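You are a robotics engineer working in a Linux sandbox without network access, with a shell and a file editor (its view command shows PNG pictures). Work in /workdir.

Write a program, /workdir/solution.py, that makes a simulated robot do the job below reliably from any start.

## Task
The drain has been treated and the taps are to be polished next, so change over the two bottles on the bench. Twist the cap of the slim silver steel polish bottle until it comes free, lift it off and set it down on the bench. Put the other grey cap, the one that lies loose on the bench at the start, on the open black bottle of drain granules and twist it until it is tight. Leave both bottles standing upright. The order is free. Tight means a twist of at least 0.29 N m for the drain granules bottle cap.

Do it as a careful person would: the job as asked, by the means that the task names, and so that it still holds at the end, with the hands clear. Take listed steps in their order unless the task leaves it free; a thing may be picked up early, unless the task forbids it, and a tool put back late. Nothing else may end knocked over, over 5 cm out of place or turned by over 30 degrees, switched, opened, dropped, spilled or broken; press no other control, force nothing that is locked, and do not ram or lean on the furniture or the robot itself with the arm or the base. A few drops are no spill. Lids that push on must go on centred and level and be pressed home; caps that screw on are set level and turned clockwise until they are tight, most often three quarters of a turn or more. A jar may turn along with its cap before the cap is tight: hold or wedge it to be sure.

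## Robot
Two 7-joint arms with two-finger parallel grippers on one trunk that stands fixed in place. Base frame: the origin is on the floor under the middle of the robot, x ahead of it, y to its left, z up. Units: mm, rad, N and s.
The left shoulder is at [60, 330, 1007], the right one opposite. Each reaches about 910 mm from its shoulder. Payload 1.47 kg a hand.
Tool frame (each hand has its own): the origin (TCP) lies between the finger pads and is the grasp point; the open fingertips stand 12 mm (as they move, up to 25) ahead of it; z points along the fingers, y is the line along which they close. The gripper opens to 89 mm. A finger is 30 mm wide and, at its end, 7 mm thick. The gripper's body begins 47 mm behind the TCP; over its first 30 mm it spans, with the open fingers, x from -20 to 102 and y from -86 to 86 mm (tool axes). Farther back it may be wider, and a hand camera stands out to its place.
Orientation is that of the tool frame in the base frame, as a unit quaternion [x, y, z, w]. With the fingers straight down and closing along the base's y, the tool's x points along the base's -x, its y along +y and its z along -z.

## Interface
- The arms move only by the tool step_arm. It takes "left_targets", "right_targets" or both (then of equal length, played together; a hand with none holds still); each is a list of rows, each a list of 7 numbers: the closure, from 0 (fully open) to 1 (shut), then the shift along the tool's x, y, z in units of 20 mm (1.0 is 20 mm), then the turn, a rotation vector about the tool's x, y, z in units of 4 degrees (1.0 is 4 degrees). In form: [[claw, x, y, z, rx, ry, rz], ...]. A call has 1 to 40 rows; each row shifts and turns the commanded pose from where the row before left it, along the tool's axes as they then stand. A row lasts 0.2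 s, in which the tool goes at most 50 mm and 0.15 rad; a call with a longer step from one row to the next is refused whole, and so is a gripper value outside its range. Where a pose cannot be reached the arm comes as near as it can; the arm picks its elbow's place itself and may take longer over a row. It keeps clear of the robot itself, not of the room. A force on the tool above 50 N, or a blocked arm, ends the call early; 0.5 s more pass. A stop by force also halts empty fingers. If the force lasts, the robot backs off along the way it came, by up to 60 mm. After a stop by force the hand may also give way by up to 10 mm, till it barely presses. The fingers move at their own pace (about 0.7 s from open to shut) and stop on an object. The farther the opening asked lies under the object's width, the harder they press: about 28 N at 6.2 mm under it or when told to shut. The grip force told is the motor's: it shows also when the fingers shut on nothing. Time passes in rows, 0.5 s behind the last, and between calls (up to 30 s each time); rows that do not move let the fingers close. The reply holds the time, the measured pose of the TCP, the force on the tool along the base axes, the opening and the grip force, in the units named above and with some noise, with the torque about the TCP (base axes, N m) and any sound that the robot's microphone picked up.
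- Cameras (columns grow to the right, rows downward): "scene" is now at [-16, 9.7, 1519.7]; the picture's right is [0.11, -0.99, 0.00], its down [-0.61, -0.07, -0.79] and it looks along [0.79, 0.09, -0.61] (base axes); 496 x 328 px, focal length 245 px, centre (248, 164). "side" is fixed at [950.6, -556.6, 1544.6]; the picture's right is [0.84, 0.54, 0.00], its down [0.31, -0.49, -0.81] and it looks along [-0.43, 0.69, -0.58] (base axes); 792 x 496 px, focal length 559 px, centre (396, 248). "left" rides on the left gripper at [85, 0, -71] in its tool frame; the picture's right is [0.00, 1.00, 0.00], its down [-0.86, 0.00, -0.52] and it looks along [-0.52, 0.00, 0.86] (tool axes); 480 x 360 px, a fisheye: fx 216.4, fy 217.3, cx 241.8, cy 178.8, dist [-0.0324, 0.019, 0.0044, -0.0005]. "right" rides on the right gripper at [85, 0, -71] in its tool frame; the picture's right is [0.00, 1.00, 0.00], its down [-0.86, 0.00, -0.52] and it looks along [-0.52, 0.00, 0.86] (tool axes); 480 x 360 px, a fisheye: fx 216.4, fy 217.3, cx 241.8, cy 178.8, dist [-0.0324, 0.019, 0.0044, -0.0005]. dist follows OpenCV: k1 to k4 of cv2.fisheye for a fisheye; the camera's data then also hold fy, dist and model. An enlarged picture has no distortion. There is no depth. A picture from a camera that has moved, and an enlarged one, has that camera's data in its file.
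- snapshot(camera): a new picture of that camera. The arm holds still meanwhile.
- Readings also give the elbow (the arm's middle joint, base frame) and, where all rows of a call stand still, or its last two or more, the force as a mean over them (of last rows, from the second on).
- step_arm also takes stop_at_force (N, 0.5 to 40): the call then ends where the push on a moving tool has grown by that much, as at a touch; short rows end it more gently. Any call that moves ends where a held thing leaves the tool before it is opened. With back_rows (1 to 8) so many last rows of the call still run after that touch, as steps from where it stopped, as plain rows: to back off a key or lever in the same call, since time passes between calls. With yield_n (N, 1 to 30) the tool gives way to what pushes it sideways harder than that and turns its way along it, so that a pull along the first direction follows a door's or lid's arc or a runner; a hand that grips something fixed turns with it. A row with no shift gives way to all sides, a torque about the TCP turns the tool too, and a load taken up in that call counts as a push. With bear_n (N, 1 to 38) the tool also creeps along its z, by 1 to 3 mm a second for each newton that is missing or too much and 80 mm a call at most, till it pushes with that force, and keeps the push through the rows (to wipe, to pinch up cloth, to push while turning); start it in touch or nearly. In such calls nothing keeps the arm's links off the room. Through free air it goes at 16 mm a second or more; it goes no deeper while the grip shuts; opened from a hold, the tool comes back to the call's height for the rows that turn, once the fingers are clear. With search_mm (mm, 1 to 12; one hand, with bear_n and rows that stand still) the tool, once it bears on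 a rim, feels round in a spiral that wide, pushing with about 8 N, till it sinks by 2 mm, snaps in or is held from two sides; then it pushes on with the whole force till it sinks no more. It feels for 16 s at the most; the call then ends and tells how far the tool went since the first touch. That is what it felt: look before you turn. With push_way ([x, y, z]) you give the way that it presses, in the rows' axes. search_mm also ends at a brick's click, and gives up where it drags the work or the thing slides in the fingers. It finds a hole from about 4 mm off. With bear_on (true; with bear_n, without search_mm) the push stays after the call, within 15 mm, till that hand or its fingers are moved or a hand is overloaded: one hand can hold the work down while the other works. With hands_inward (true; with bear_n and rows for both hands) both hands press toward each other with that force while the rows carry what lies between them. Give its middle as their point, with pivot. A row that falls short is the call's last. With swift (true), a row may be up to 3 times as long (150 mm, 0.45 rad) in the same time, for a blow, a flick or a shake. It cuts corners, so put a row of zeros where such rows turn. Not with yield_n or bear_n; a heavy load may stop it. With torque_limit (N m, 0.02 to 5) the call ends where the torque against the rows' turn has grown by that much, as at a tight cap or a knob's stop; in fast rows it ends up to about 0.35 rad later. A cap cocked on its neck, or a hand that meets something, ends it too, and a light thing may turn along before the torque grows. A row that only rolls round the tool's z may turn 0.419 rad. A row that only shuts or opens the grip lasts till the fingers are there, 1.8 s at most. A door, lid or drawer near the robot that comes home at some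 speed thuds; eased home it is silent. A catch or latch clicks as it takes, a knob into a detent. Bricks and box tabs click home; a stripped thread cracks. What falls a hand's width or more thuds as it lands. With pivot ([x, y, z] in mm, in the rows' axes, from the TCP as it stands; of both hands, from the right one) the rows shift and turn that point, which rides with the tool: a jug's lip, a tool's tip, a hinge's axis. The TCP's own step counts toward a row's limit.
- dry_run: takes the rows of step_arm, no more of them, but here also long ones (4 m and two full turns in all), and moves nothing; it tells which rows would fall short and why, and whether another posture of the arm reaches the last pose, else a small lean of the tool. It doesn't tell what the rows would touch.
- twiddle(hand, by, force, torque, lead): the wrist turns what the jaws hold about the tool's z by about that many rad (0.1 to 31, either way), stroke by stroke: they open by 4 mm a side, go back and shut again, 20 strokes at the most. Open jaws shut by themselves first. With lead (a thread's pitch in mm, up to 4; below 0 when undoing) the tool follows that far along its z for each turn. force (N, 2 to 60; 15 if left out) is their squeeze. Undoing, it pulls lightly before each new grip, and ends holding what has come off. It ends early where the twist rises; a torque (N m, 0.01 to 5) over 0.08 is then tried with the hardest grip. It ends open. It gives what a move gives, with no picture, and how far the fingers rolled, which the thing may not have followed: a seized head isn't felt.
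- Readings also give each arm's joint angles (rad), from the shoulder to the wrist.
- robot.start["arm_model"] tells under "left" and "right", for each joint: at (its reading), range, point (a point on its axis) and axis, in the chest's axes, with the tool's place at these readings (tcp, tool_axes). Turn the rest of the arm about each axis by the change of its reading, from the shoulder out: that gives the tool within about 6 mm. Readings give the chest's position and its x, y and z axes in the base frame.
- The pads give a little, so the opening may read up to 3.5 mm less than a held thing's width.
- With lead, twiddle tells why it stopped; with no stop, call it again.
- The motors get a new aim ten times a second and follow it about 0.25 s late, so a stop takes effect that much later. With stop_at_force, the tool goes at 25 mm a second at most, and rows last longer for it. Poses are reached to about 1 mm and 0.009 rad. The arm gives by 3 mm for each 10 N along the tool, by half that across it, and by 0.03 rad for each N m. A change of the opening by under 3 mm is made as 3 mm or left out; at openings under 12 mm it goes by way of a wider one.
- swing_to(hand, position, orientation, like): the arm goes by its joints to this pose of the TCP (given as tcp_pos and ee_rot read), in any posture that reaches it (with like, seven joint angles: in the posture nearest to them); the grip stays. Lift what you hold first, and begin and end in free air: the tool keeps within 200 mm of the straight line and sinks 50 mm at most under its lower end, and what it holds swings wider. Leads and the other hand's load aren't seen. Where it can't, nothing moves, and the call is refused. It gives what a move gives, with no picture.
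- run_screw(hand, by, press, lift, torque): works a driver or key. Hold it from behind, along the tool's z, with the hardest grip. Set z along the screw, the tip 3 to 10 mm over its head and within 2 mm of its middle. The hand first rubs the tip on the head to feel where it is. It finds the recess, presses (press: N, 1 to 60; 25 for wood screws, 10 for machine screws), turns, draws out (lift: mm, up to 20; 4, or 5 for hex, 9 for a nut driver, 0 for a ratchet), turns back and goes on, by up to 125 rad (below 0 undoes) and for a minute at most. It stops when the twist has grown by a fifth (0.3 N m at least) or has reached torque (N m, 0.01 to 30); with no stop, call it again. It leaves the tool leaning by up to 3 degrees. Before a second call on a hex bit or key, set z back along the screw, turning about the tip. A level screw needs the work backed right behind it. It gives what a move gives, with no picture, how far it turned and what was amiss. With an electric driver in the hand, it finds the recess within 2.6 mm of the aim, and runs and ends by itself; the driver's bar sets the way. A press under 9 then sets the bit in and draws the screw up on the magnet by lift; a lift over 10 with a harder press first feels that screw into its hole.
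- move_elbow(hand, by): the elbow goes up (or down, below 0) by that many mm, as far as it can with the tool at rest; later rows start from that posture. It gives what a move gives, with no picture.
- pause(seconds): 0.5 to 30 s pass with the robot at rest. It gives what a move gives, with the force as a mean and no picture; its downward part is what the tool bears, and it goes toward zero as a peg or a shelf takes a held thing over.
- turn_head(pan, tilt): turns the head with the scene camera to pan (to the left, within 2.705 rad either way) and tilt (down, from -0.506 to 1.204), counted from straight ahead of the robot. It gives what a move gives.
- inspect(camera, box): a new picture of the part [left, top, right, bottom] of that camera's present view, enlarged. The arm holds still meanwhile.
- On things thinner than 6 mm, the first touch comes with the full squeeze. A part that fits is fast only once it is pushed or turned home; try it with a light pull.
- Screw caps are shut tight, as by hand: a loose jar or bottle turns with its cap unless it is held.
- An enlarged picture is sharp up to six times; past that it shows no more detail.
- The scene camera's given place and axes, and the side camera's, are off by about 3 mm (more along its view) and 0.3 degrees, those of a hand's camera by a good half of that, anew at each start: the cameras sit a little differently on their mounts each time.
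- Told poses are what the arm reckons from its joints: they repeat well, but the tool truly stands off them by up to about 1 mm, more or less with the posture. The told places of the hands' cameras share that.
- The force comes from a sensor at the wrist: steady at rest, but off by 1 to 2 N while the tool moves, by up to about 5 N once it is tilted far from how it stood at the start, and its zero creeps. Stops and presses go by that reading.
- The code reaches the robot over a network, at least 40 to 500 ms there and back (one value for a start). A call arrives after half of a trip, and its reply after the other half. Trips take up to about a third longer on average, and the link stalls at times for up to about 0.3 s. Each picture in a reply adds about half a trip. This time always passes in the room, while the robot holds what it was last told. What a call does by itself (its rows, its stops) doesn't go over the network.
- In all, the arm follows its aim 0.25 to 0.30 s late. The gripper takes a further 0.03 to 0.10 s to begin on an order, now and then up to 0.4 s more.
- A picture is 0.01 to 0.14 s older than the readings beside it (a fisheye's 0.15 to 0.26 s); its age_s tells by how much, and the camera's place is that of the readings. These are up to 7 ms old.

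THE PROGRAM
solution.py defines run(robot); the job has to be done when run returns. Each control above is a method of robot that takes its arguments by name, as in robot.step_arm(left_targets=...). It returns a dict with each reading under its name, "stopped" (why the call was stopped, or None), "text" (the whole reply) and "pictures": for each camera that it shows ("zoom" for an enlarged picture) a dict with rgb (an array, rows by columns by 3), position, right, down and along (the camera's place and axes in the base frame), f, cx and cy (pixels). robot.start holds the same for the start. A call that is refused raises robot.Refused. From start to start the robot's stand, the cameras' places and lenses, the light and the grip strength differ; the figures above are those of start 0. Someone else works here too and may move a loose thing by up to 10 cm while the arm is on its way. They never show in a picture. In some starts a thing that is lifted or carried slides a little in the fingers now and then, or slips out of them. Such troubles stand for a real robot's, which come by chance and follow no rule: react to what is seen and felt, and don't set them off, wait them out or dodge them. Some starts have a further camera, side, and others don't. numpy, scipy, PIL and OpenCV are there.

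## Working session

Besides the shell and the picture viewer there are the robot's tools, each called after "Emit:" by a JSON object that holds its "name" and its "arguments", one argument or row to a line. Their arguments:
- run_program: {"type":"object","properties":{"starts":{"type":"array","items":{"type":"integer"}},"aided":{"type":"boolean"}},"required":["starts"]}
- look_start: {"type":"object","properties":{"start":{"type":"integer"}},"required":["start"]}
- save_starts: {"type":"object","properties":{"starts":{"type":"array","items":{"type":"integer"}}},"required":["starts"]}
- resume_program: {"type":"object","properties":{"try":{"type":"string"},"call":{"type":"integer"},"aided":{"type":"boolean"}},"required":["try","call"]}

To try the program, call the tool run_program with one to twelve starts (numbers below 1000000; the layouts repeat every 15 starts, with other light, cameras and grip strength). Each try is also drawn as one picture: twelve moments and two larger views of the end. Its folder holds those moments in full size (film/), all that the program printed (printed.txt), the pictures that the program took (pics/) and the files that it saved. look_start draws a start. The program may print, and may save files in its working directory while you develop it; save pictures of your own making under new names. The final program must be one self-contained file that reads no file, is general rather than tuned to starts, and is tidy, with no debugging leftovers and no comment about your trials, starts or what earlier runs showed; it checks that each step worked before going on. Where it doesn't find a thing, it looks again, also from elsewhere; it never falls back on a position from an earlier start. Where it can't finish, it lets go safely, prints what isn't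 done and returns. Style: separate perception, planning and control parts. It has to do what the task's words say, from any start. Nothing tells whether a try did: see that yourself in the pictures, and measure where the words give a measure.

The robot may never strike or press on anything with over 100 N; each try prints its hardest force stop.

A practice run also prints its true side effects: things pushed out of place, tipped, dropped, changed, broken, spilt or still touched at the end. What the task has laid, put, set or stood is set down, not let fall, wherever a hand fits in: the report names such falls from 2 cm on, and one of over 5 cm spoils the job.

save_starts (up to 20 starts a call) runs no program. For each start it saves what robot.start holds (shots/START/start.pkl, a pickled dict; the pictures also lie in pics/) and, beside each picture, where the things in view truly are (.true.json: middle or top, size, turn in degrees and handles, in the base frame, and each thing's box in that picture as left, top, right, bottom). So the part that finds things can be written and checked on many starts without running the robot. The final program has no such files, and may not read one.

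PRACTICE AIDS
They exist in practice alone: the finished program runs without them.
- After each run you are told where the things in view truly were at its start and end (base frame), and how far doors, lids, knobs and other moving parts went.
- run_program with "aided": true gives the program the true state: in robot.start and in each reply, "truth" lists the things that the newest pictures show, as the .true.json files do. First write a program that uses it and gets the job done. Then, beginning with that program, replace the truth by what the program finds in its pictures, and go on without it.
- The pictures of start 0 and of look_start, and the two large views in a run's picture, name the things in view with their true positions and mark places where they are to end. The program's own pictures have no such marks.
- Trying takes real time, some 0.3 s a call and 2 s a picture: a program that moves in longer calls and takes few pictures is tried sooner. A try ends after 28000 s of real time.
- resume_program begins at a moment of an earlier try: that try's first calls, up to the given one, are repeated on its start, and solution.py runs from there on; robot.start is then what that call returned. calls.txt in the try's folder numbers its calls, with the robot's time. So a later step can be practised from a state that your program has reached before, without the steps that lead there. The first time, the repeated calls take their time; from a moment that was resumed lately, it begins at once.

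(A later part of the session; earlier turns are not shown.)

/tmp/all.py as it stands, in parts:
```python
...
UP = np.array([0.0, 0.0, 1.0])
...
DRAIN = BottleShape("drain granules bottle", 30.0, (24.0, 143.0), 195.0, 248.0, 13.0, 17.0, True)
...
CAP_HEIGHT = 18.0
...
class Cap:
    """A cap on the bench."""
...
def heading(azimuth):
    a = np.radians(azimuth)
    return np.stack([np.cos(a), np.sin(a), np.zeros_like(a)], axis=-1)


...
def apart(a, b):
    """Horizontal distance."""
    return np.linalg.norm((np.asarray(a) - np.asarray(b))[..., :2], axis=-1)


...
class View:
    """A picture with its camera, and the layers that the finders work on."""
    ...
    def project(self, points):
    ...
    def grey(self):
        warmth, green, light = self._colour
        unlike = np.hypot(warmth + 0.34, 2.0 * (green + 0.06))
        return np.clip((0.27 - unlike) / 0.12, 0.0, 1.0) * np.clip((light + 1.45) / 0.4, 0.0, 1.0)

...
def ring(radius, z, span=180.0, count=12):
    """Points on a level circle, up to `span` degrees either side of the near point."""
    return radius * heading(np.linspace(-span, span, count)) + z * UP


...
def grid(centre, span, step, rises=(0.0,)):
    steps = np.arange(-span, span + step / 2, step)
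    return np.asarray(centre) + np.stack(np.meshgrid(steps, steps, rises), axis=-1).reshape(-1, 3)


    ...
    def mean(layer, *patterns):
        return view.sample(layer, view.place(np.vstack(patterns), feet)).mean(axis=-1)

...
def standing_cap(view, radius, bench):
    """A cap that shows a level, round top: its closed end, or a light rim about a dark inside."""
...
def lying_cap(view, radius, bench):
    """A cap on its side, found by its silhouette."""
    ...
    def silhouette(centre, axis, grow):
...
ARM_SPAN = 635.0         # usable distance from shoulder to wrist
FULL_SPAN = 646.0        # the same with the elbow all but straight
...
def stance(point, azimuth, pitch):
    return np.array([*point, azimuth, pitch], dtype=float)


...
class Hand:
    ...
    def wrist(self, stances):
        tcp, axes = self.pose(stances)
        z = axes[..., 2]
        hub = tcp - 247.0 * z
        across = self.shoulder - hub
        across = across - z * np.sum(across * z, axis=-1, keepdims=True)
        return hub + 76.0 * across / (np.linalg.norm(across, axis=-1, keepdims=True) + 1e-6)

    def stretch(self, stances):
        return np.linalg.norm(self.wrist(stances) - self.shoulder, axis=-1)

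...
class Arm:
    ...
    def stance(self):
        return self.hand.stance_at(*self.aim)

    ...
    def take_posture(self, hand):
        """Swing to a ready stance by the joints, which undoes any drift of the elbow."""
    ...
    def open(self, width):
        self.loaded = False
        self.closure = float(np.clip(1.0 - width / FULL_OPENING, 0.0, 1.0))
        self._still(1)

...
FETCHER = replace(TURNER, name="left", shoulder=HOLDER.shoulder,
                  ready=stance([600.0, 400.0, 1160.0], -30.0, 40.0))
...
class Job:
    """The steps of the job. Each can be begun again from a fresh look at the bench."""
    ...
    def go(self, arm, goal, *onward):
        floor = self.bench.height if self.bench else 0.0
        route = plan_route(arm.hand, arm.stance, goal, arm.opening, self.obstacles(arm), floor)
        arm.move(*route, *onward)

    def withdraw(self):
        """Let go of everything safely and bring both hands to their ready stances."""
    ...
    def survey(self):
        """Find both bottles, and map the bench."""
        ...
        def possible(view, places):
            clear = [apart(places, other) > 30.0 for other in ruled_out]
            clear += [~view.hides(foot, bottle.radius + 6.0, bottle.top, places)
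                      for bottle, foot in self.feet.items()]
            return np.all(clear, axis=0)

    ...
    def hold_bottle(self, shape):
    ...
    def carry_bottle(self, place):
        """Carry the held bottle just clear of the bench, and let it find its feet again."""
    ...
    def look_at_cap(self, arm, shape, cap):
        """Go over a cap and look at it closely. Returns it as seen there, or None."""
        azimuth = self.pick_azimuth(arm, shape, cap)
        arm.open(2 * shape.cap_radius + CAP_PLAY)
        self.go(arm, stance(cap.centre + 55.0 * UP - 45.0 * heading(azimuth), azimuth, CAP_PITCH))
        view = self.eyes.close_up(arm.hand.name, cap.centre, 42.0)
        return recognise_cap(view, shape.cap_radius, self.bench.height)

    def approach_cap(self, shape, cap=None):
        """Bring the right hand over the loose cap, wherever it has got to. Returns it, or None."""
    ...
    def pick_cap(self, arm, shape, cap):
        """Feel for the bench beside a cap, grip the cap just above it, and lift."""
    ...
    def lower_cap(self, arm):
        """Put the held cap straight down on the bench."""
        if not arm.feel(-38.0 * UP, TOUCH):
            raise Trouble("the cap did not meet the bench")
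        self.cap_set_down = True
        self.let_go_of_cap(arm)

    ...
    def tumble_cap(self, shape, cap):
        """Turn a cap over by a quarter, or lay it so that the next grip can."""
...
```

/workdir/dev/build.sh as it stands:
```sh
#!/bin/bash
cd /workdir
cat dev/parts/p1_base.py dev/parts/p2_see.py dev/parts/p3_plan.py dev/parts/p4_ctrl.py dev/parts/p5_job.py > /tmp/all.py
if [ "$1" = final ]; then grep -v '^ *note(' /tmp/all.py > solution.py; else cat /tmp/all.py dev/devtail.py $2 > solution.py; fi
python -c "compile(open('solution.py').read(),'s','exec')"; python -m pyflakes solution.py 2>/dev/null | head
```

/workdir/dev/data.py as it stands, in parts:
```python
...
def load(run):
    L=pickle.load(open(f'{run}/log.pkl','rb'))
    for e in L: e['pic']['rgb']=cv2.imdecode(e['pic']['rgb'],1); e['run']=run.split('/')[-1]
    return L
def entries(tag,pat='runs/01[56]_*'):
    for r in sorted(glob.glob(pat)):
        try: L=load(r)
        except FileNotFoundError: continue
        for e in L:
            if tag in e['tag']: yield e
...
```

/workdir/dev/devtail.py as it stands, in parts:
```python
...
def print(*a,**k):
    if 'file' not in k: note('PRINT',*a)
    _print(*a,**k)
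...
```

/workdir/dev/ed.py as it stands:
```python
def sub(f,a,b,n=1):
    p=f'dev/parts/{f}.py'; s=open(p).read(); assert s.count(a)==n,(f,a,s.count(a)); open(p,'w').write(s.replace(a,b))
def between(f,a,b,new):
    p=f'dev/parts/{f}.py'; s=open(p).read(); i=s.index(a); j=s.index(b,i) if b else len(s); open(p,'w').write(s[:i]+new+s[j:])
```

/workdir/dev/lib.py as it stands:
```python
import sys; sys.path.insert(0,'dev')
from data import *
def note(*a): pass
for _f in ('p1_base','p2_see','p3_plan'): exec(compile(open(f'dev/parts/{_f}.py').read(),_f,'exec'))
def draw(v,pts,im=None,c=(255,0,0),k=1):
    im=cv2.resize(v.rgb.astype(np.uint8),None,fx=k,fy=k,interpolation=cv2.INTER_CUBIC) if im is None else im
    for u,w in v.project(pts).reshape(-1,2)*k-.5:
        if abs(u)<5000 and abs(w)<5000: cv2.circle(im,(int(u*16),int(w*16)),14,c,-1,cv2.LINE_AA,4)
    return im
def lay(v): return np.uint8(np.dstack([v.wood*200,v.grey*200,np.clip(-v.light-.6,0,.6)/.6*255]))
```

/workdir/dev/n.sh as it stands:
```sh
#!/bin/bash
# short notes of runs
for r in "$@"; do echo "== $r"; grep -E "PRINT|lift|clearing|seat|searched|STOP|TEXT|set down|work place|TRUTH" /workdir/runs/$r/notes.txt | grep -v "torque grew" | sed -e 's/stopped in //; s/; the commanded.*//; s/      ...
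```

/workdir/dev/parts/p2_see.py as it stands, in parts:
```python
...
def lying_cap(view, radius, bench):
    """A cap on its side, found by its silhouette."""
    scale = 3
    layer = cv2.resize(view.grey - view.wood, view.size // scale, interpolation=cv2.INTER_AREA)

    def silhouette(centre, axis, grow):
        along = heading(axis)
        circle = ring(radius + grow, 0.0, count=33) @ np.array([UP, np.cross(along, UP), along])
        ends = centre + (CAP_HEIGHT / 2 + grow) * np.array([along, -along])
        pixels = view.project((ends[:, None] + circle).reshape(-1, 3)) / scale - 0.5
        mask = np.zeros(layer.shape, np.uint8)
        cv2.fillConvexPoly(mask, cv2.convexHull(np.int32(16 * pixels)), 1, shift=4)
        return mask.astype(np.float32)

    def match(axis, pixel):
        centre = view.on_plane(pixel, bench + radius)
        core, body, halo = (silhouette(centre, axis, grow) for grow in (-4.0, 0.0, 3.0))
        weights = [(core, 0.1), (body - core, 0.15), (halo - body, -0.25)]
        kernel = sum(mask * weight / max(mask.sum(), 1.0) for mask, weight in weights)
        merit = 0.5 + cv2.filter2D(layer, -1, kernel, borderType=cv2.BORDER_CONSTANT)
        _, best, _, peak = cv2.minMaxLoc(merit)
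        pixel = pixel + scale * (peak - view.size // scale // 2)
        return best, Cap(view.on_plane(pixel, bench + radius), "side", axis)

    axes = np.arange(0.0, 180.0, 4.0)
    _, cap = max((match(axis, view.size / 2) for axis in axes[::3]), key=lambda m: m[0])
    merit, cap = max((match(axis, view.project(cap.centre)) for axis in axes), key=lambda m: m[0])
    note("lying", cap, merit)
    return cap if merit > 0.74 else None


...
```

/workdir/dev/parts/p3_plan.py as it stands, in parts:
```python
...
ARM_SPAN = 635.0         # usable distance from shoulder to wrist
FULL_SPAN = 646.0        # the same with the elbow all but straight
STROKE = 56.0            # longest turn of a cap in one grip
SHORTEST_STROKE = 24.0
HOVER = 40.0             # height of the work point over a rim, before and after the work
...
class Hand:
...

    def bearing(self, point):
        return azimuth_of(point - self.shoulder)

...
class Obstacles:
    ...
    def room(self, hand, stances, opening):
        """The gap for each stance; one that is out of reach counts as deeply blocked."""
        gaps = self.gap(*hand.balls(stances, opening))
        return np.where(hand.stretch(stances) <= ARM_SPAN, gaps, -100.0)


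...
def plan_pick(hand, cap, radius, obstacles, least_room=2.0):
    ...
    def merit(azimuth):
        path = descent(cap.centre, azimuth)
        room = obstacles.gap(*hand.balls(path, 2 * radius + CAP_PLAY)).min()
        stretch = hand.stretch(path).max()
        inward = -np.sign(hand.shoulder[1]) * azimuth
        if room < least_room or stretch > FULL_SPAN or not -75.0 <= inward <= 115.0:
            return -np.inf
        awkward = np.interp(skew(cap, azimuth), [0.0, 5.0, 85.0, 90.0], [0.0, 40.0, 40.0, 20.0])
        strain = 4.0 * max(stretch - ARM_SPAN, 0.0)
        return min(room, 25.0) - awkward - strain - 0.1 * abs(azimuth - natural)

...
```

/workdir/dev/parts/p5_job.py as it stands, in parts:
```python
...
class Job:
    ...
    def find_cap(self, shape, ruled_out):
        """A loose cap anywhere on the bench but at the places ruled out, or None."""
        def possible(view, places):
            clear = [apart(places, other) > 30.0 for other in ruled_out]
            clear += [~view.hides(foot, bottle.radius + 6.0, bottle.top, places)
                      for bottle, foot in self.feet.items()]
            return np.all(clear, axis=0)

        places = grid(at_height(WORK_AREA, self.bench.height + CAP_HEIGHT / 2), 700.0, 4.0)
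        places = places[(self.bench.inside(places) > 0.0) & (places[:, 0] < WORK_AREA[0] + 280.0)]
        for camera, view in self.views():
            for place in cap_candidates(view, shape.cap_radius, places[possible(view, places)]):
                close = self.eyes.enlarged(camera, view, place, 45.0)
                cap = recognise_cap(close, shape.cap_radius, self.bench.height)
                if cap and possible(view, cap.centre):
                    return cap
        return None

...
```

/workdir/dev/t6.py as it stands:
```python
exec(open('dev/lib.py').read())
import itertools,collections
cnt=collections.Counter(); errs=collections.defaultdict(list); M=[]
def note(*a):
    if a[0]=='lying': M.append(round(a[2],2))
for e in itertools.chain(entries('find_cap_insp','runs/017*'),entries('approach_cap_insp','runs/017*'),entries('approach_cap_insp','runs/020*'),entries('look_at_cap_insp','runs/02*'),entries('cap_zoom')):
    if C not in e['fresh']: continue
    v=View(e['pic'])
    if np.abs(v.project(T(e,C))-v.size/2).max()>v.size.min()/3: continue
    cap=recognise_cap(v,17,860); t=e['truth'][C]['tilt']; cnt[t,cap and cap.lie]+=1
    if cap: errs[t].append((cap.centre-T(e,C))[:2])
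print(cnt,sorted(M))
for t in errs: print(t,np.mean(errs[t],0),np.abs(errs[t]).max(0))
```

```bash
cd /workdir; cat > dev/t26.py <<'E'
exec(open('dev/lib.py').read())
import itertools
def terms(view,radius,cap):
    along=heading(cap.axis)
    def sil(grow):
        circle = ring(radius + grow, 0.0, count=33) @ np.array([UP, np.cross(along, UP), along])
        ends = cap.centre + (CAP_HEIGHT / 2 + grow) * np.array([along, -along])
        px=view.project((ends[:, None] + circle).reshape(-1, 3))-0.5
        m=np.zeros(view.grey.shape,np.uint8); cv2.fillConvexPoly(m,cv2.convexHull(np.int32(16*px)),1,shift=4); return m>0
    core,body,halo,far=sil(-4),sil(0),sil(3),sil(7)
    g,w=view.grey,view.wood
    return [x.mean() if x.size else np.nan for x in (g[core],g[body&~core],w[body],g[halo&~body],w[halo&~body],g[far&~halo],w[far&~halo])]
M=[None]
def note(*a):
    if a[0]=='lying': M[0]=a[1:]
rows=[]
for e in itertools.chain(entries('find_cap_insp','runs/017*'),entries('approach_cap_insp','runs/017*'),entries('_cap_insp','runs/02[034]*'),entries('cap_zoom')):
    v=View(e['pic']); M[0]=None
    if standing_cap(v,17,860): continue
    lying_cap(v,17,860); cap,m=M[0]
    true=any('cap' in n[-3:] and n in e['fresh'] and t['tilt']>60 and t['tilt']<120 and apart(t['centre'],cap.centre)<15 for n,t in e['truth'].items())
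    rows.append((true,m,*terms(v,17,cap),e['n'],e['cam'],cap.centre.round()))
pickle.dump(rows,open('/tmp/rows.pkl','wb'))
E
python dev/t26.py; python - <<'E'
import pickle,numpy as np
R=pickle.load(open('/tmp/rows.pkl','rb'))
print('      merit gcore grim wbody ghalo whalo gfar wfar')
T=sorted([r for r in R if r[0]],key=lambda r:r[1]); F=sorted([r for r in R if not r[0]],key=lambda r:-r[1])
print(len(T),len(F))
for r in T[:10]+sorted(T,key=lambda r:-r[7])[:4]+F[:26]: print(r[0],' '.join('%.2f'%x for x in r[1:9]),*r[9:])
E
```

```text
      merit gcore grim wbody ghalo whalo gfar wfar
89 141
True 0.75 0.95 0.89 0.13 0.41 0.65 0.43 0.62 147 right [ 643. -444.  877.]
True 0.78 0.73 0.51 0.39 0.02 0.98 0.00 1.00 339 right [ 690. -195.  877.]
True 0.79 0.74 0.51 0.38 0.02 0.99 0.00 1.00 334 right [ 690. -195.  877.]
True 0.79 0.75 0.49 0.38 0.00 0.99 0.00 1.00 420 right [ 707. -325.  877.]
True 0.79 0.74 0.50 0.38 0.00 0.98 0.00 1.00 415 right [ 708. -325.  877.]
True 0.80 0.70 0.57 0.37 0.01 0.98 0.00 1.00 75 right [ 693. -299.  877.]
True 0.80 0.73 0.56 0.36 0.00 0.99 0.00 1.00 84 right [ 709. -317.  877.]
True 0.80 0.76 0.60 0.33 0.05 0.96 0.02 0.99 60 right [ 717. -276.  877.]
True 0.81 0.72 0.57 0.36 0.01 0.98 0.00 1.00 79 right [ 709. -318.  877.]
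True 0.81 0.70 0.59 0.36 0.01 0.99 0.04 0.98 75 right [ 628. -300.  877.]
True 0.75 0.95 0.89 0.13 0.41 0.65 0.43 0.62 147 right [ 643. -444.  877.]
True 0.88 1.00 0.80 0.13 0.03 0.83 0.07 0.88 56 right [702. -74. 877.]
True 0.81 0.70 0.59 0.36 0.01 0.99 0.04 0.98 75 right [ 628. -300.  877.]
True 0.81 0.71 0.59 0.35 0.01 0.99 0.04 0.98 75 right [ 681. -299.  877.]
False 0.91 1.00 0.85 0.08 0.47 0.55 0.29 0.73 153 right [1045. -552.  877.]
False 0.86 0.98 0.78 0.14 0.15 0.87 0.00 1.00 233 left [794. 174. 877.]
False 0.86 0.99 0.68 0.22 0.06 0.96 0.00 1.00 280 left [796. 126. 877.]
False 0.81 0.65 0.48 0.22 0.00 1.00 0.00 1.00 362 right [ 706. -235.  877.]
False 0.81 0.83 0.72 0.23 0.22 0.78 0.22 0.77 76 right [ 858. -239.  877.]
False 0.77 0.88 0.67 0.34 0.31 0.74 0.20 0.83 245 right [784. 177. 877.]
False 0.77 0.85 0.70 0.34 0.34 0.72 0.23 0.80 198 right [779. 220. 877.]
False 0.76 1.00 0.82 0.10 0.40 0.61 0.31 0.69 84 right [1003.  -26.  877.]
False 0.75 0.92 0.69 0.08 0.37 0.58 0.33 0.67 56 right [1006.  -33.  877.]
False 0.75 0.93 0.79 0.11 0.42 0.57 0.35 0.65 131 right [1006.  -33.  877.]
False 0.75 1.00 0.91 0.05 0.56 0.44 0.51 0.46 157 right [ 607. -385.  877.]
False 0.75 1.00 0.83 0.02 0.28 0.38 0.19 0.41 144 right [ 682. -440.  877.]
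False 0.74 1.00 0.96 0.02 0.64 0.36 0.57 0.43 92 scene [ 728. -401.  877.]
False 0.74 1.00 0.88 0.07 0.56 0.46 0.42 0.59 372 right [817. -41. 877.]
False 0.74 1.00 0.89 0.06 0.42 0.52 0.31 0.61 71 right [ 845. -278.  877.]
False 0.74 1.00 0.80 0.02 0.27 0.37 0.19 0.40 176 right [ 683. -439.  877.]
False 0.74 0.99 0.86 0.08 0.45 0.56 0.35 0.65 359 right [ 617. -310.  877.]
False 0.74 1.00 0.80 0.02 0.27 0.37 0.19 0.40 203 right [ 683. -440.  877.]
False 0.74 0.95 0.82 0.09 0.41 0.56 0.36 0.64 144 right [1008.  -29.  877.]
False 0.74 1.00 0.87 0.08 0.45 0.56 0.36 0.64 526 right [ 617. -310.  877.]
False 0.74 0.98 0.82 0.12 0.41 0.59 0.33 0.67 394 right [ 617. -310.  877.]
False 0.74 0.98 0.83 0.11 0.42 0.59 0.33 0.67 459 right [ 617. -310.  877.]
False 0.74 0.98 0.83 0.11 0.43 0.58 0.34 0.66 327 right [ 617. -311.  877.]
False 0.74 0.98 0.82 0.12 0.42 0.59 0.33 0.67 425 right [ 617. -309.  877.]
False 0.74 0.98 0.84 0.10 0.43 0.58 0.34 0.66 491 right [ 617. -310.  877.]
False 0.73 0.94 0.85 0.05 0.41 0.52 0.30 0.60 146 right [ 845. -279.  877.]
```

```bash
cd /workdir; python - <<'E'
exec(open('dev/lib.py').read())
ims=[]
for r,ns in (('020_start3',(153,339,362,157)),('024_start9',(147,76,84,71)),('023_start3',(60,)),('024_start1',(56,))):
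    for e in load('runs/'+r):
        if e['n'] in ns and 'insp' in e['tag']:
            v=View(e['pic']); im=np.vstack([e['pic']['rgb'],lay(v)]); cv2.putText(im,f"{r} {e['n']}",(5,25),0,.8,(255,0,0),2); ims.append(im)
__import__('data').grid(ims,5,400)
E
```

```text
(no output)
```

View /workdir/pics/m.png

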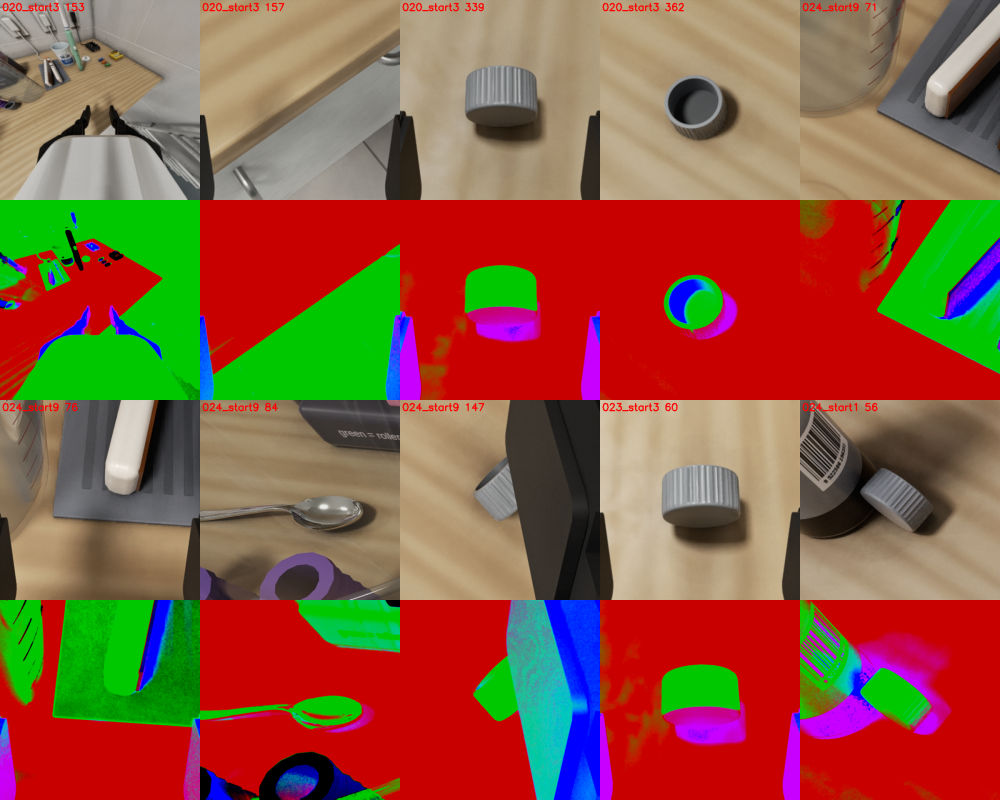

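```bash
cd /workdir; python - <<'E'
exec(open('dev/ed.py').read())
sub('p2_see','''    layer = cv2.resize(view.grey - view.wood, view.size // scale, interpolation=cv2.INTER_AREA)
''','''    grey, wood = (cv2.resize(layer, view.size // scale, interpolation=cv2.INTER_AREA)
                  for layer in (view.grey, view.wood))
''')
sub('p2_see','np.zeros(layer.shape, np.uint8)','np.zeros(grey.shape, np.uint8)')
sub('p2_see','cv2.filter2D(layer, -1,','cv2.filter2D(grey - wood, -1,')
sub('p2_see','''    note("lying", cap, merit)
    return cap if merit > 0.74 else None''','''    beyond = silhouette(cap.centre, cap.axis, 7.0) - silhouette(cap.centre, cap.axis, 3.0)
    spill = (grey * beyond).sum() / max(beyond.sum(), 1.0)   # part of something larger?
    note("lying", cap, merit, spill)
    return cap if merit - 0.6 * spill > 0.72 else None''')
sub('p5_job','if cap and possible(view, cap.centre):','if cap and apart(cap.centre, place) < 45.0 and possible(view, cap.centre):')
sub('p3_plan','''FULL_SPAN = 646.0        # the same with the elbow all but straight
''','''FULL_SPAN = 646.0        # the same with the elbow all but straight
SIDE_LIMIT = 520.0       # with the wrist farther out, the elbow swings wide into the room
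''')
sub('p3_plan','''    def bearing(self, point):''','''    def reaches(self, stances, span=ARM_SPAN):
        return (self.stretch(stances) <= span) & (abs(self.wrist(stances)[..., 1]) <= SIDE_LIMIT)

    def bearing(self, point):''')
sub('p3_plan','np.where(hand.stretch(stances) <= ARM_SPAN, gaps, -100.0)','np.where(hand.reaches(stances), gaps, -100.0)')
sub('p3_plan','''        stretch = hand.stretch(path).max()
        inward = -np.sign(hand.shoulder[1]) * azimuth
        if room < least_room or stretch > FULL_SPAN or not -75.0 <= inward <= 115.0:
            return -np.inf
''','''        inward = -np.sign(hand.shoulder[1]) * azimuth
        if room < least_room or not (hand.reaches(path, FULL_SPAN).all() and -75 <= inward <= 115):
            return -np.inf
''')
sub('p3_plan','max(stretch - ARM_SPAN, 0.0)','max(hand.stretch(path).max() - ARM_SPAN, 0.0)')
E
dev/build.sh; python dev/t6.py | cut -c1-200; grep -h "seat\|axis (" runs/018*/notes.txt runs/020*/notes.txt runs/024*/notes.txt | grep -B1 seat | grep -v "^--" | paste - - | cut -c1-140
python - <<'E'
exec(open('dev/lib.py').read())
for r in ('024_start9','024_start1','024_start7','024_start0','024_start3'):
    L=load('runs/'+r); i=max(k for k,e in enumerate(L) if e['tag']=='seat_cap_insp')
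    j=max(k for k,e in enumerate(L[:i]) if e['tag']=='measure_neck_insp')
    for e in (L[j],L[i]):
        t=e['truth']; print(r,e['n'],{n[:5]+n[-4:]:(v['centre'],v['tilt']) for n,v in t.items() if 'drain' in n},e['read']['left_tcp_pos'],e['read']['right_tcp_pos'],e['pic'].get('age_s'))
E
```

```text
Counter({(90, 'side'): 81, (0, 'upright'): 56, (180, 'inverted'): 13}) [0.8, 0.8, 0.8, 0.81, 0.81, 0.81, 0.81, 0.81, 0.81, 0.81, 0.81, 0.81, 0.81, 0.81, 0.81, 0.82, 0.82, 0.82, 0.82, 0.82, 0.82, 0.82,
0 [-1.19 -0.27] [4.52 3.21]
90 [-0.36 -0.47] [3.38 3.61]
180 [-0.35 -0.66] [2.51 3.52]
[24] axis (740.8-18.9j) camera error (-1.1-0.9j)	[45] seat [  0.7  -1.9 -25.4] short by 0.07
[117] axis (791.6-18.7j) camera error (-0.1-0.4j)	[139] seat [ -1.7  -1.  -24.8] short by -0.06
[25] axis (690.2-19.2j) camera error (0.2-0.9j)	[46] seat [  1.1  -3.  -25.2] short by 0.18
[30] axis (790-19.2j) camera error (-0.2-0.6j)	[46] seat [ -0.4  -3.7 -24.9] short by -0.64
[282] axis (688.5-25.4j) camera error (-0.4-0.6j)	[298] seat [  1.5   1.9 -26.5] short by 14.45
[30] axis (788.8-21.2j) camera error (0.1-0.1j)	[46] seat [ -0.   -2.4 -23.2] short by -1.98
[77] axis (687.3-26.1j) camera error (0.1+1j)	[93] seat [ -0.1  -0.2 -27.7] short by 0.82
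[182] axis (692.2-19.2j) camera error (-0.3+0.7j)	[198] seat [ -1.1  -2.1 -23.8] short by 12.30
024_start9 182 {'drainttle': ([693.0, -18.0, 984.0], 0), 'drain cap': ([674.0, -381.0, 869.0], 0)} [690.2, -16.8, 967.1] [686.4, -26.2, 1166.3] 0.189
024_start9 196 {'drainttle': ([693.0, -18.0, 984.0], 0), 'drain cap': ([693.0, -16.0, 1123.0], 4)} [690.3, -16.8, 967.1] [686.8, -27.2, 1143.4] 0.184
024_start1 282 {'drainttle': ([689.0, -25.0, 984.0], 0), 'drain cap': ([650.0, -364.0, 869.0], 0)} [684.8, -22.7, 966.2] [682.2, -34.7, 1166.9] 0.191
024_start1 296 {'drainttle': ([689.0, -25.0, 984.0], 0), 'drain cap': ([687.0, -27.0, 1124.0], 1)} [684.9, -22.7, 966.2] [682.4, -33.5, 1143.0] 0.167
024_start7 77 {'drainttle': ([688.0, -26.0, 984.0], 0), 'drain cap': ([654.0, -160.0, 869.0], 0)} [681.2, -20.7, 966.5] [682.8, -32.5, 1167.0] 0.185
024_start7 91 {'drainttle': ([688.0, -26.0, 984.0], 0), 'drain cap': ([688.0, -25.0, 1126.0], 4)} [681.2, -20.7, 966.5] [682.5, -33.1, 1144.7] 0.206
024_start0 30 {'drainttle': ([791.0, -19.0, 984.0], 0), 'drain cap': ([770.0, -170.0, 869.0], 0)} [790.3, -19.0, 967.5] [782.4, -25.7, 1166.1] 0.238
024_start0 44 {'drainttle': ([791.0, -19.0, 984.0], 0), 'drain cap': ([791.0, -16.0, 1125.0], 2)} [790.2, -19.0, 967.5] [782.6, -25.6, 1143.7] 0.235
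024_start3 30 {'drainttle': ([790.0, -21.0, 984.0], 0), 'drain cap': ([770.0, -170.0, 869.0], 0)} [788.9, -21.2, 968.9] [782.2, -28.2, 1165.4] 0.184
024_start3 44 {'drainttle': ([790.0, -21.0, 984.0], 0), 'drain cap': ([790.0, -19.0, 1125.0], 0)} [789.0, -21.2, 968.9] [781.5, -28.4, 1143.9] 0.2
```

```bash
cd /workdir; cat > dev/x4.py <<'E'
_real=_run
def _run(robot):
    job=Job(robot); job.withdraw(); job.survey(); X=job.feet[DRAIN][0]; R=job.turner; Lf=job.holder
    def put(arm,x,y,az=None):
        p=np.array([x,y,job.bench.height+9+25]); job.go(arm,stance(p,arm.hand.bearing(p) if az is None else az,35)); job.lower_cap(arm); return Cap(p-25*UP)
    if X>765:
        cap=job.approach_cap(DRAIN); cap=job.approach_cap(DRAIN,job.tumble_cap(DRAIN,cap)); job.pick_cap(R,DRAIN,cap); cap=put(R,X-50,100); job.withdraw()
        cap.lie='side'; cap.axis=30
        Lf.take_posture(FETCHER); cap=job.look_at_cap(Lf,DRAIN,cap); job.pick_cap(Lf,DRAIN,cap); put(Lf,X+10,400)
    elif X>715:
        job.hold_bottle(DRAIN); home=job.feet[DRAIN]; job.carry_bottle(home+[-40,110,0]); job.withdraw()
        cap=job.approach_cap(DRAIN); job.pick_cap(R,DRAIN,cap); put(R,X+55,-10); job.withdraw()
        job.hold_bottle(DRAIN); job.carry_bottle(home)
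    else:
        cap=job.approach_cap(DRAIN); cap=job.approach_cap(DRAIN,job.tumble_cap(DRAIN,cap)); job.pick_cap(R,DRAIN,cap); put(R,X-50,-640,-50)
    job.withdraw(); note("PRINT ---------- set up")
    robot.start=robot.last; _real(robot)
E
dev/build.sh x dev/x4.py
```

```text
(no output)
```

Emit:
{"name": "run_program", "arguments": {
  "starts": [6,2,4],
  "aided": true
}}

```text
start 6: the program ran to its end; ended at 685 s after 355 calls; force stops 0; side effects: none; picture: runs/026_start6/film.png
truly, at the start (base frame, mm): steel polish bottle middle [790.0, 200.0, 966.0], turned -90.0 degrees; drain granules bottle middle [790.0, -20.0, 984.0], turned -90.0 degrees
truly, at the end (base frame, mm): steel polish bottle middle [790.0, 198.0, 966.0], turned -88.0 degrees; drain granules bottle middle [790.0, -21.0, 984.0], turned -90.0 degrees; toothbrush head middle [988.0, -480.0, 1049.0], turned -90.0 degrees; drain granules bottle cap middle [790.0, -21.0, 1103.0], turned 40.0 degrees; electric toothbrush power button middle [974.0, -480.0, 965.0], slid to -0.0 (shut 0.0, open 3.0); electric toothbrush middle [990.0, -480.0, 935.0], turned -90.0 degrees
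truly, parts that move: electric toothbrush power button slides from 0 (shut) to 3 (open) mm: -0 at the start, -0 to -0 on the way, -0 at the end; bench third top drawer slides from 0 (shut) to 400 (open) mm: 0 at the start, 0 to 0 on the way, 0 at the end; straightener arm turns from 0 (shut) to 9 (open) degrees: 9 at the start, 9 to 9 on the way, 9 at the end; roller heater switch slides from 0 (shut) to 18 (open) mm: 0 at the start, 0 to 0 on the way, 0 at the end; bench right top drawer slides from 0 (shut) to 400 (open) mm: 0 at the start, 0 to 0 on the way, 0 at the end; brush washer switch slides from 0 (shut) to 18 (open) mm: 0 at the start, 0 to 0 on the way, 0 at the end; ultraviolet steriliser box start button slides from 0 (shut) to 3 (open) mm: -0 at the start, -0 to -0 on the way, -0 at the end; bench second top drawer slides from 0 (shut) to 400 (open) mm: 0 at the start, 0 to 0 on the way, 0 at the end
Done: capping the drain granules bottle.
Done: uncapping the steel polish bottle.
Done: setting its cap down on the bench.
Done: leaving both bottles upright in their places.

start 2: the program ran to its end; ended at 510 s after 301 calls; force stops 0; side effects: none; picture: runs/026_start2/film.png
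truly, at the start (base frame, mm): steel polish bottle middle [740.0, 200.0, 966.0], turned -90.0 degrees; drain granules bottle middle [740.0, -20.0, 984.0], turned -90.0 degrees
truly, at the end (base frame, mm): steel polish bottle middle [736.0, 200.0, 967.0], turned -88.0 degrees; drain granules bottle middle [737.0, -20.0, 984.0], turned -89.0 degrees; toothbrush head middle [938.0, -480.0, 1049.0], turned -90.0 degrees; electric toothbrush power button middle [924.0, -480.0, 965.0], slid to -0.0 (shut 0.0, open 3.0); drain granules bottle cap middle [737.0, -20.0, 1102.0], turned -9.0 degrees; electric toothbrush middle [940.0, -480.0, 935.0], turned -90.0 degrees; bench jug middle [925.0, -200.0, 932.0], turned 0.0 degrees
truly, parts that move: bench third top drawer slides from 0 (shut) to 400 (open) mm: 0 at the start, 0 to 0 on the way, 0 at the end; roller heater switch slides from 0 (shut) to 18 (open) mm: 0 at the start, 0 to 0 on the way, 0 at the end; brush washer pad turns from 0 (shut) to 360 (open) degrees: 0 at the start, 0 to 0 on the way, 0 at the end; electric toothbrush power button slides from 0 (shut) to 3 (open) mm: -0 at the start, -0 to -0 on the way, -0 at the end; straightener arm turns from 0 (shut) to 9 (open) degrees: 9 at the start, 9 to 9 on the way, 9 at the end; brush washer switch slides from 0 (shut) to 18 (open) mm: 0 at the start, 0 to 0 on the way, 0 at the end; bench second top drawer slides from 0 (shut) to 400 (open) mm: 0 at the start, 0 to 0 on the way, 0 at the end; ultraviolet steriliser box start button slides from 0 (shut) to 3 (open) mm: -0 at the start, -0 to -0 on the way, -0 at the end
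Done: capping the drain granules bottle.
Done: uncapping the steel polish bottle.
Done: setting its cap down on the bench.
Done: leaving both bottles upright in their places.

start 4: the program ran to its end; ended at 591 s after 300 calls; force stops 0; side effects: none; picture: runs/026_start4/film.png
truly, at the start (base frame, mm): steel polish bottle middle [690.0, 200.0, 966.0], turned -90.0 degrees; drain granules bottle middle [690.0, -20.0, 984.0], turned -90.0 degrees
truly, at the end (base frame, mm): steel polish bottle middle [691.0, 200.0, 967.0], turned -87.0 degrees; drain granules bottle middle [692.0, -20.0, 984.0], turned -88.0 degrees; toothbrush head middle [888.0, -480.0, 1049.0], turned -90.0 degrees; electric toothbrush power button middle [874.0, -480.0, 965.0], slid to -0.0 (shut 0.0, open 3.0); electric toothbrush middle [890.0, -480.0, 935.0], turned -90.0 degrees; drain granules bottle cap middle [692.0, -20.0, 1103.0], turned 67.0 degrees; bench jug middle [875.0, -200.0, 932.0], turned 0.0 degrees; steel polish bottle cap middle [646.0, 121.0, 869.0], turned 173.0 degrees; rechargeable battery middle [819.0, -650.0, 867.0], turned -94.0 degrees; straightener arm middle [963.0, -304.0, 878.0], turned to 9.0 degrees (shut 0.0, open 9.0)
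truly, parts that move: straightener arm turns from 0 (shut) to 9 (open) degrees: 9 at the start, 9 to 9 on the way, 9 at the end; electric toothbrush power button slides from 0 (shut) to 3 (open) mm: -0 at the start, -0 to -0 on the way, -0 at the end; bench third top drawer slides from 0 (shut) to 400 (open) mm: 0 at the start, 0 to 0 on the way, 0 at the end; roller heater switch slides from 0 (shut) to 18 (open) mm: 0 at the start, 0 to 0 on the way, 0 at the end; hair straightener heat slider slides from 0 (shut) to 24 (open) mm: 0 at the start, 0 to 0 on the way, 0 at the end; bench right top drawer slides from 0 (shut) to 400 (open) mm: 0 at the start, 0 to 0 on the way, 0 at the end; battery tester test button slides from 0 (shut) to 3 (open) mm: -0 at the start, -0 to -0 on the way, -0 at the end; wax warmer dial turns from 0 (shut) to 180 (open) degrees: 0 at the start, 0 to 0 on the way, 0 at the end
Done: capping the drain granules bottle.
Done: uncapping the steel polish bottle.
Done: setting its cap down on the bench.
Done: leaving both bottles upright in their places.
```

```bash
cd /workdir; dev/build.sh; dev/n.sh 026_start6 026_start2 026_start4
```

```text
== 026_start6
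[1]  T drain cap [770, -170, 869] 0
[3]  T steel cap [790, 200, 1067] 0
[20]  T drain cap [770, -170, 894] 0
[21]  T drain cap [709, -230, 894] 0
[22]  T drain cap [709, -230, 892] 85
[23]  T drain cap [709, -231, 878] 85
[24]  T drain cap [715, -230, 877] 90
[40]  T drain cap [714, -230, 901] 90
[41]  T drain cap [743, 103, 901] 90
[42]  T drain cap [742, 103, 877] 90
[61]  T drain cap [738, 109, 902] 90
[62]  T drain cap [803, 401, 902] 90
[63]  T drain cap [803, 401, 877] 90
[70] PRINT ---------- set up
[103]  T drain cap [803, 399, 902] 90
[103] set down [786.4  80.  869.7  -4.   35. ]
[104]  T drain cap [792, 80, 902] 90
[105]  T drain cap [792, 80, 877] 90
[127]  T drain cap [793, 80, 902] 90
[128]  T drain cap [701, -183, 906] 90
[129]  T drain cap [701, -183, 891] 175
[130]  T drain cap [701, -182, 872] 175
[146]  T drain cap [701, -184, 869] 180
[147]  T drain cap [701, -185, 893] 180
[149]  T drain cap [701, -187, 897] 95
[150]  T drain cap [700, -187, 877] 95
[151]  T drain cap [702, -184, 877] 90
[167]  T drain cap [702, -184, 902] 90
[169]  T drain cap [702, -181, 887] 5
[170]  T drain cap [702, -181, 870] 4
[171]  T drain cap [702, -181, 869] 0
[184] work place [790.5 -22.5 861.8] ((-6), (50))
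[203]  T drain cap [701, -179, 894] 0
[203] lift [([ 789.5, -116.1,  895.1,   58. ,   35. ]), ([ 789.5, -116.1, 1149.1,   58. ,   35. ]), ([ 789.5,  -21.1, 1149.1,   50
[204]  T drain cap [788, -19, 1126] 0
[209]  T drain cap [790, -21, 1106] 0
[209] seat [  1.1  -1.6 -24.9] short by -2.41
[268] work place [709.4 178.8 861.1] ((10), (66))
[269]  T steel tle [709, 178, 971] 0
[269]  T steel cap [709, 177, 1072] 0
[311]  T steel cap [709, 180, 1086] 0
[312]  T steel cap [709, 180, 1114] 0
[312] set down [724.5  73.1 870.1  31.2  35. ]
[313]  T steel cap [725, 74, 895] 0
[314]  T steel cap [725, 74, 869] 0
[318]  T steel tle [790, 199, 970] 1
[355] PRINT Done: capping the drain granules bottle.
[355] PRINT Done: uncapping the steel polish bottle.
[355] PRINT Done: setting its cap down on the bench.
[355] PRINT Done: leaving both bottles upright in their places.
== 026_start2
[1]  T drain cap [720, -170, 869] 0
[3]  T steel cap [740, 200, 1067] 0
[14]  T drain tle [699, 86, 988] 0
[38]  T drain cap [720, -169, 895] 0
[39]  T drain cap [808, -10, 894] 0
[40]  T drain cap [807, -9, 869] 0
[54]  T drain tle [742, -19, 987] 0
[65] PRINT ---------- set up
[80] clearing [722.2  14.  865.1]
[87]  T drain tle [726, 13, 988] 0
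[108]  T drain cap [809, -10, 894] 0
[108] set down [ 808.2 -129.9  870.    15.    35. ]
[109]  T drain cap [811, -133, 894] 0
[110]  T drain cap [810, -132, 869] 0
[118] work place [722.1  14.3 861. ] ((-2), (54))
[137]  T drain cap [811, -135, 894] 0
[137] lift [([707.9, -55.6, 895.3,  82. ,  35. ]), ([ 707.9,  -55.6, 1149.3,   82. ,   35. ]), ([ 726. ,   12. , 1149.3,   54. ,  
[138]  T drain cap [729, 12, 1126] 0
[143]  T drain cap [726, 12, 1117] 0
[143] seat [ -2.4   0.2 -25.9] short by 11.32
[144]  T drain cap [725, 9, 1106] 0
[144]    STOP step_arm row 3 (right hand): it sank and bears again, or is held from two sides
[144] searched, short by -0.15
[193]  T drain tle [737, -19, 988] 1
[193]  T drain cap [736, -18, 1107] 1
[214] work place [714.5 163.4 861.3] ((10), (66))
[215]  T steel tle [718, 157, 971] 0
[215]  T steel cap [718, 157, 1072] 0
[257]  T steel cap [718, 160, 1087] 1
[258]  T steel cap [718, 160, 1114] 1
[258] set down [688.5  69.4 870.3  32.4  35. ]
[259]  T steel cap [690, 69, 896] 1
[260]  T steel cap [691, 68, 870] 1
[264]  T steel tle [735, 202, 971] 1
[301] PRINT Done: capping the drain granules bottle.
[301] PRINT Done: uncapping the steel polish bottle.
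[301] PRINT Done: setting its cap down on the bench.
[301] PRINT Done: leaving both bottles upright in their places.
== 026_start4
[1]  T drain cap [670, -170, 869] 0
[3]  T steel cap [690, 200, 1067] 0
[20]  T drain cap [670, -169, 894] 0
[21]  T drain cap [652, -242, 897] 1
[22]  T drain cap [653, -247, 894] 86
[23]  T drain cap [653, -246, 877] 86
[24]  T drain cap [657, -246, 877] 90
[40]  T drain cap [655, -246, 902] 89
[41]  T drain cap [649, -648, 902] 89
[42]  T drain cap [649, -647, 877] 89
[49] PRINT ---------- set up
[75]  T drain cap [650, -647, 902] 88
[76]  T drain cap [649, -307, 904] 89
[77]  T drain cap [649, -308, 889] 174
[78]  T drain cap [649, -308, 871] 174
[79]  T drain cap [649, -308, 869] 180
[95]  T drain cap [649, -309, 893] 180
[97]  T drain cap [649, -312, 895] 94
[98]  T drain cap [649, -312, 878] 94
[99]  T drain cap [646, -310, 877] 90
[115]  T drain cap [646, -310, 902] 90
[117]  T drain cap [646, -306, 885] 5
[118]  T drain cap [647, -307, 870] 5
[119]  T drain cap [646, -308, 869] 0
[131] work place [689.5 -22.2 857.6] ((-2), (54))
[151]  T drain cap [646, -306, 893] 0
[151] lift [([ 689.9, -115.3,  896.2,   90. ,   35. ]), ([ 689.9, -115.3, 1150.2,   90. ,   35. ]), ([ 689.9,  -20.3, 1150.2,   54
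[152]  T drain cap [689, -17, 1126] 1
[157]  T drain cap [690, -19, 1117] 1
[157] seat [  0.8  -1.  -24.1] short by 9.33
[158]  T drain cap [692, -20, 1106] 0
[158]    STOP step_arm row 3 (right hand): it sank and bears again, or is held from two sides
[158] searched, short by -2.11
[223] work place [689.4 198.1 862.2] ((14), (70))
[260]  T steel cap [692, 197, 1089] 0
[261]  T steel cap [692, 198, 1117] 0
[261] set down [646.3 124.2 871.2  52.8  35. ]
[262]  T steel cap [647, 123, 898] 0
[263]  T steel cap [647, 122, 870] 0
[300] PRINT Done: capping the drain granules bottle.
[300] PRINT Done: uncapping the steel polish bottle.
[300] PRINT Done: setting its cap down on the bench.
[300] PRINT Done: leaving both bottles upright in their places.
```

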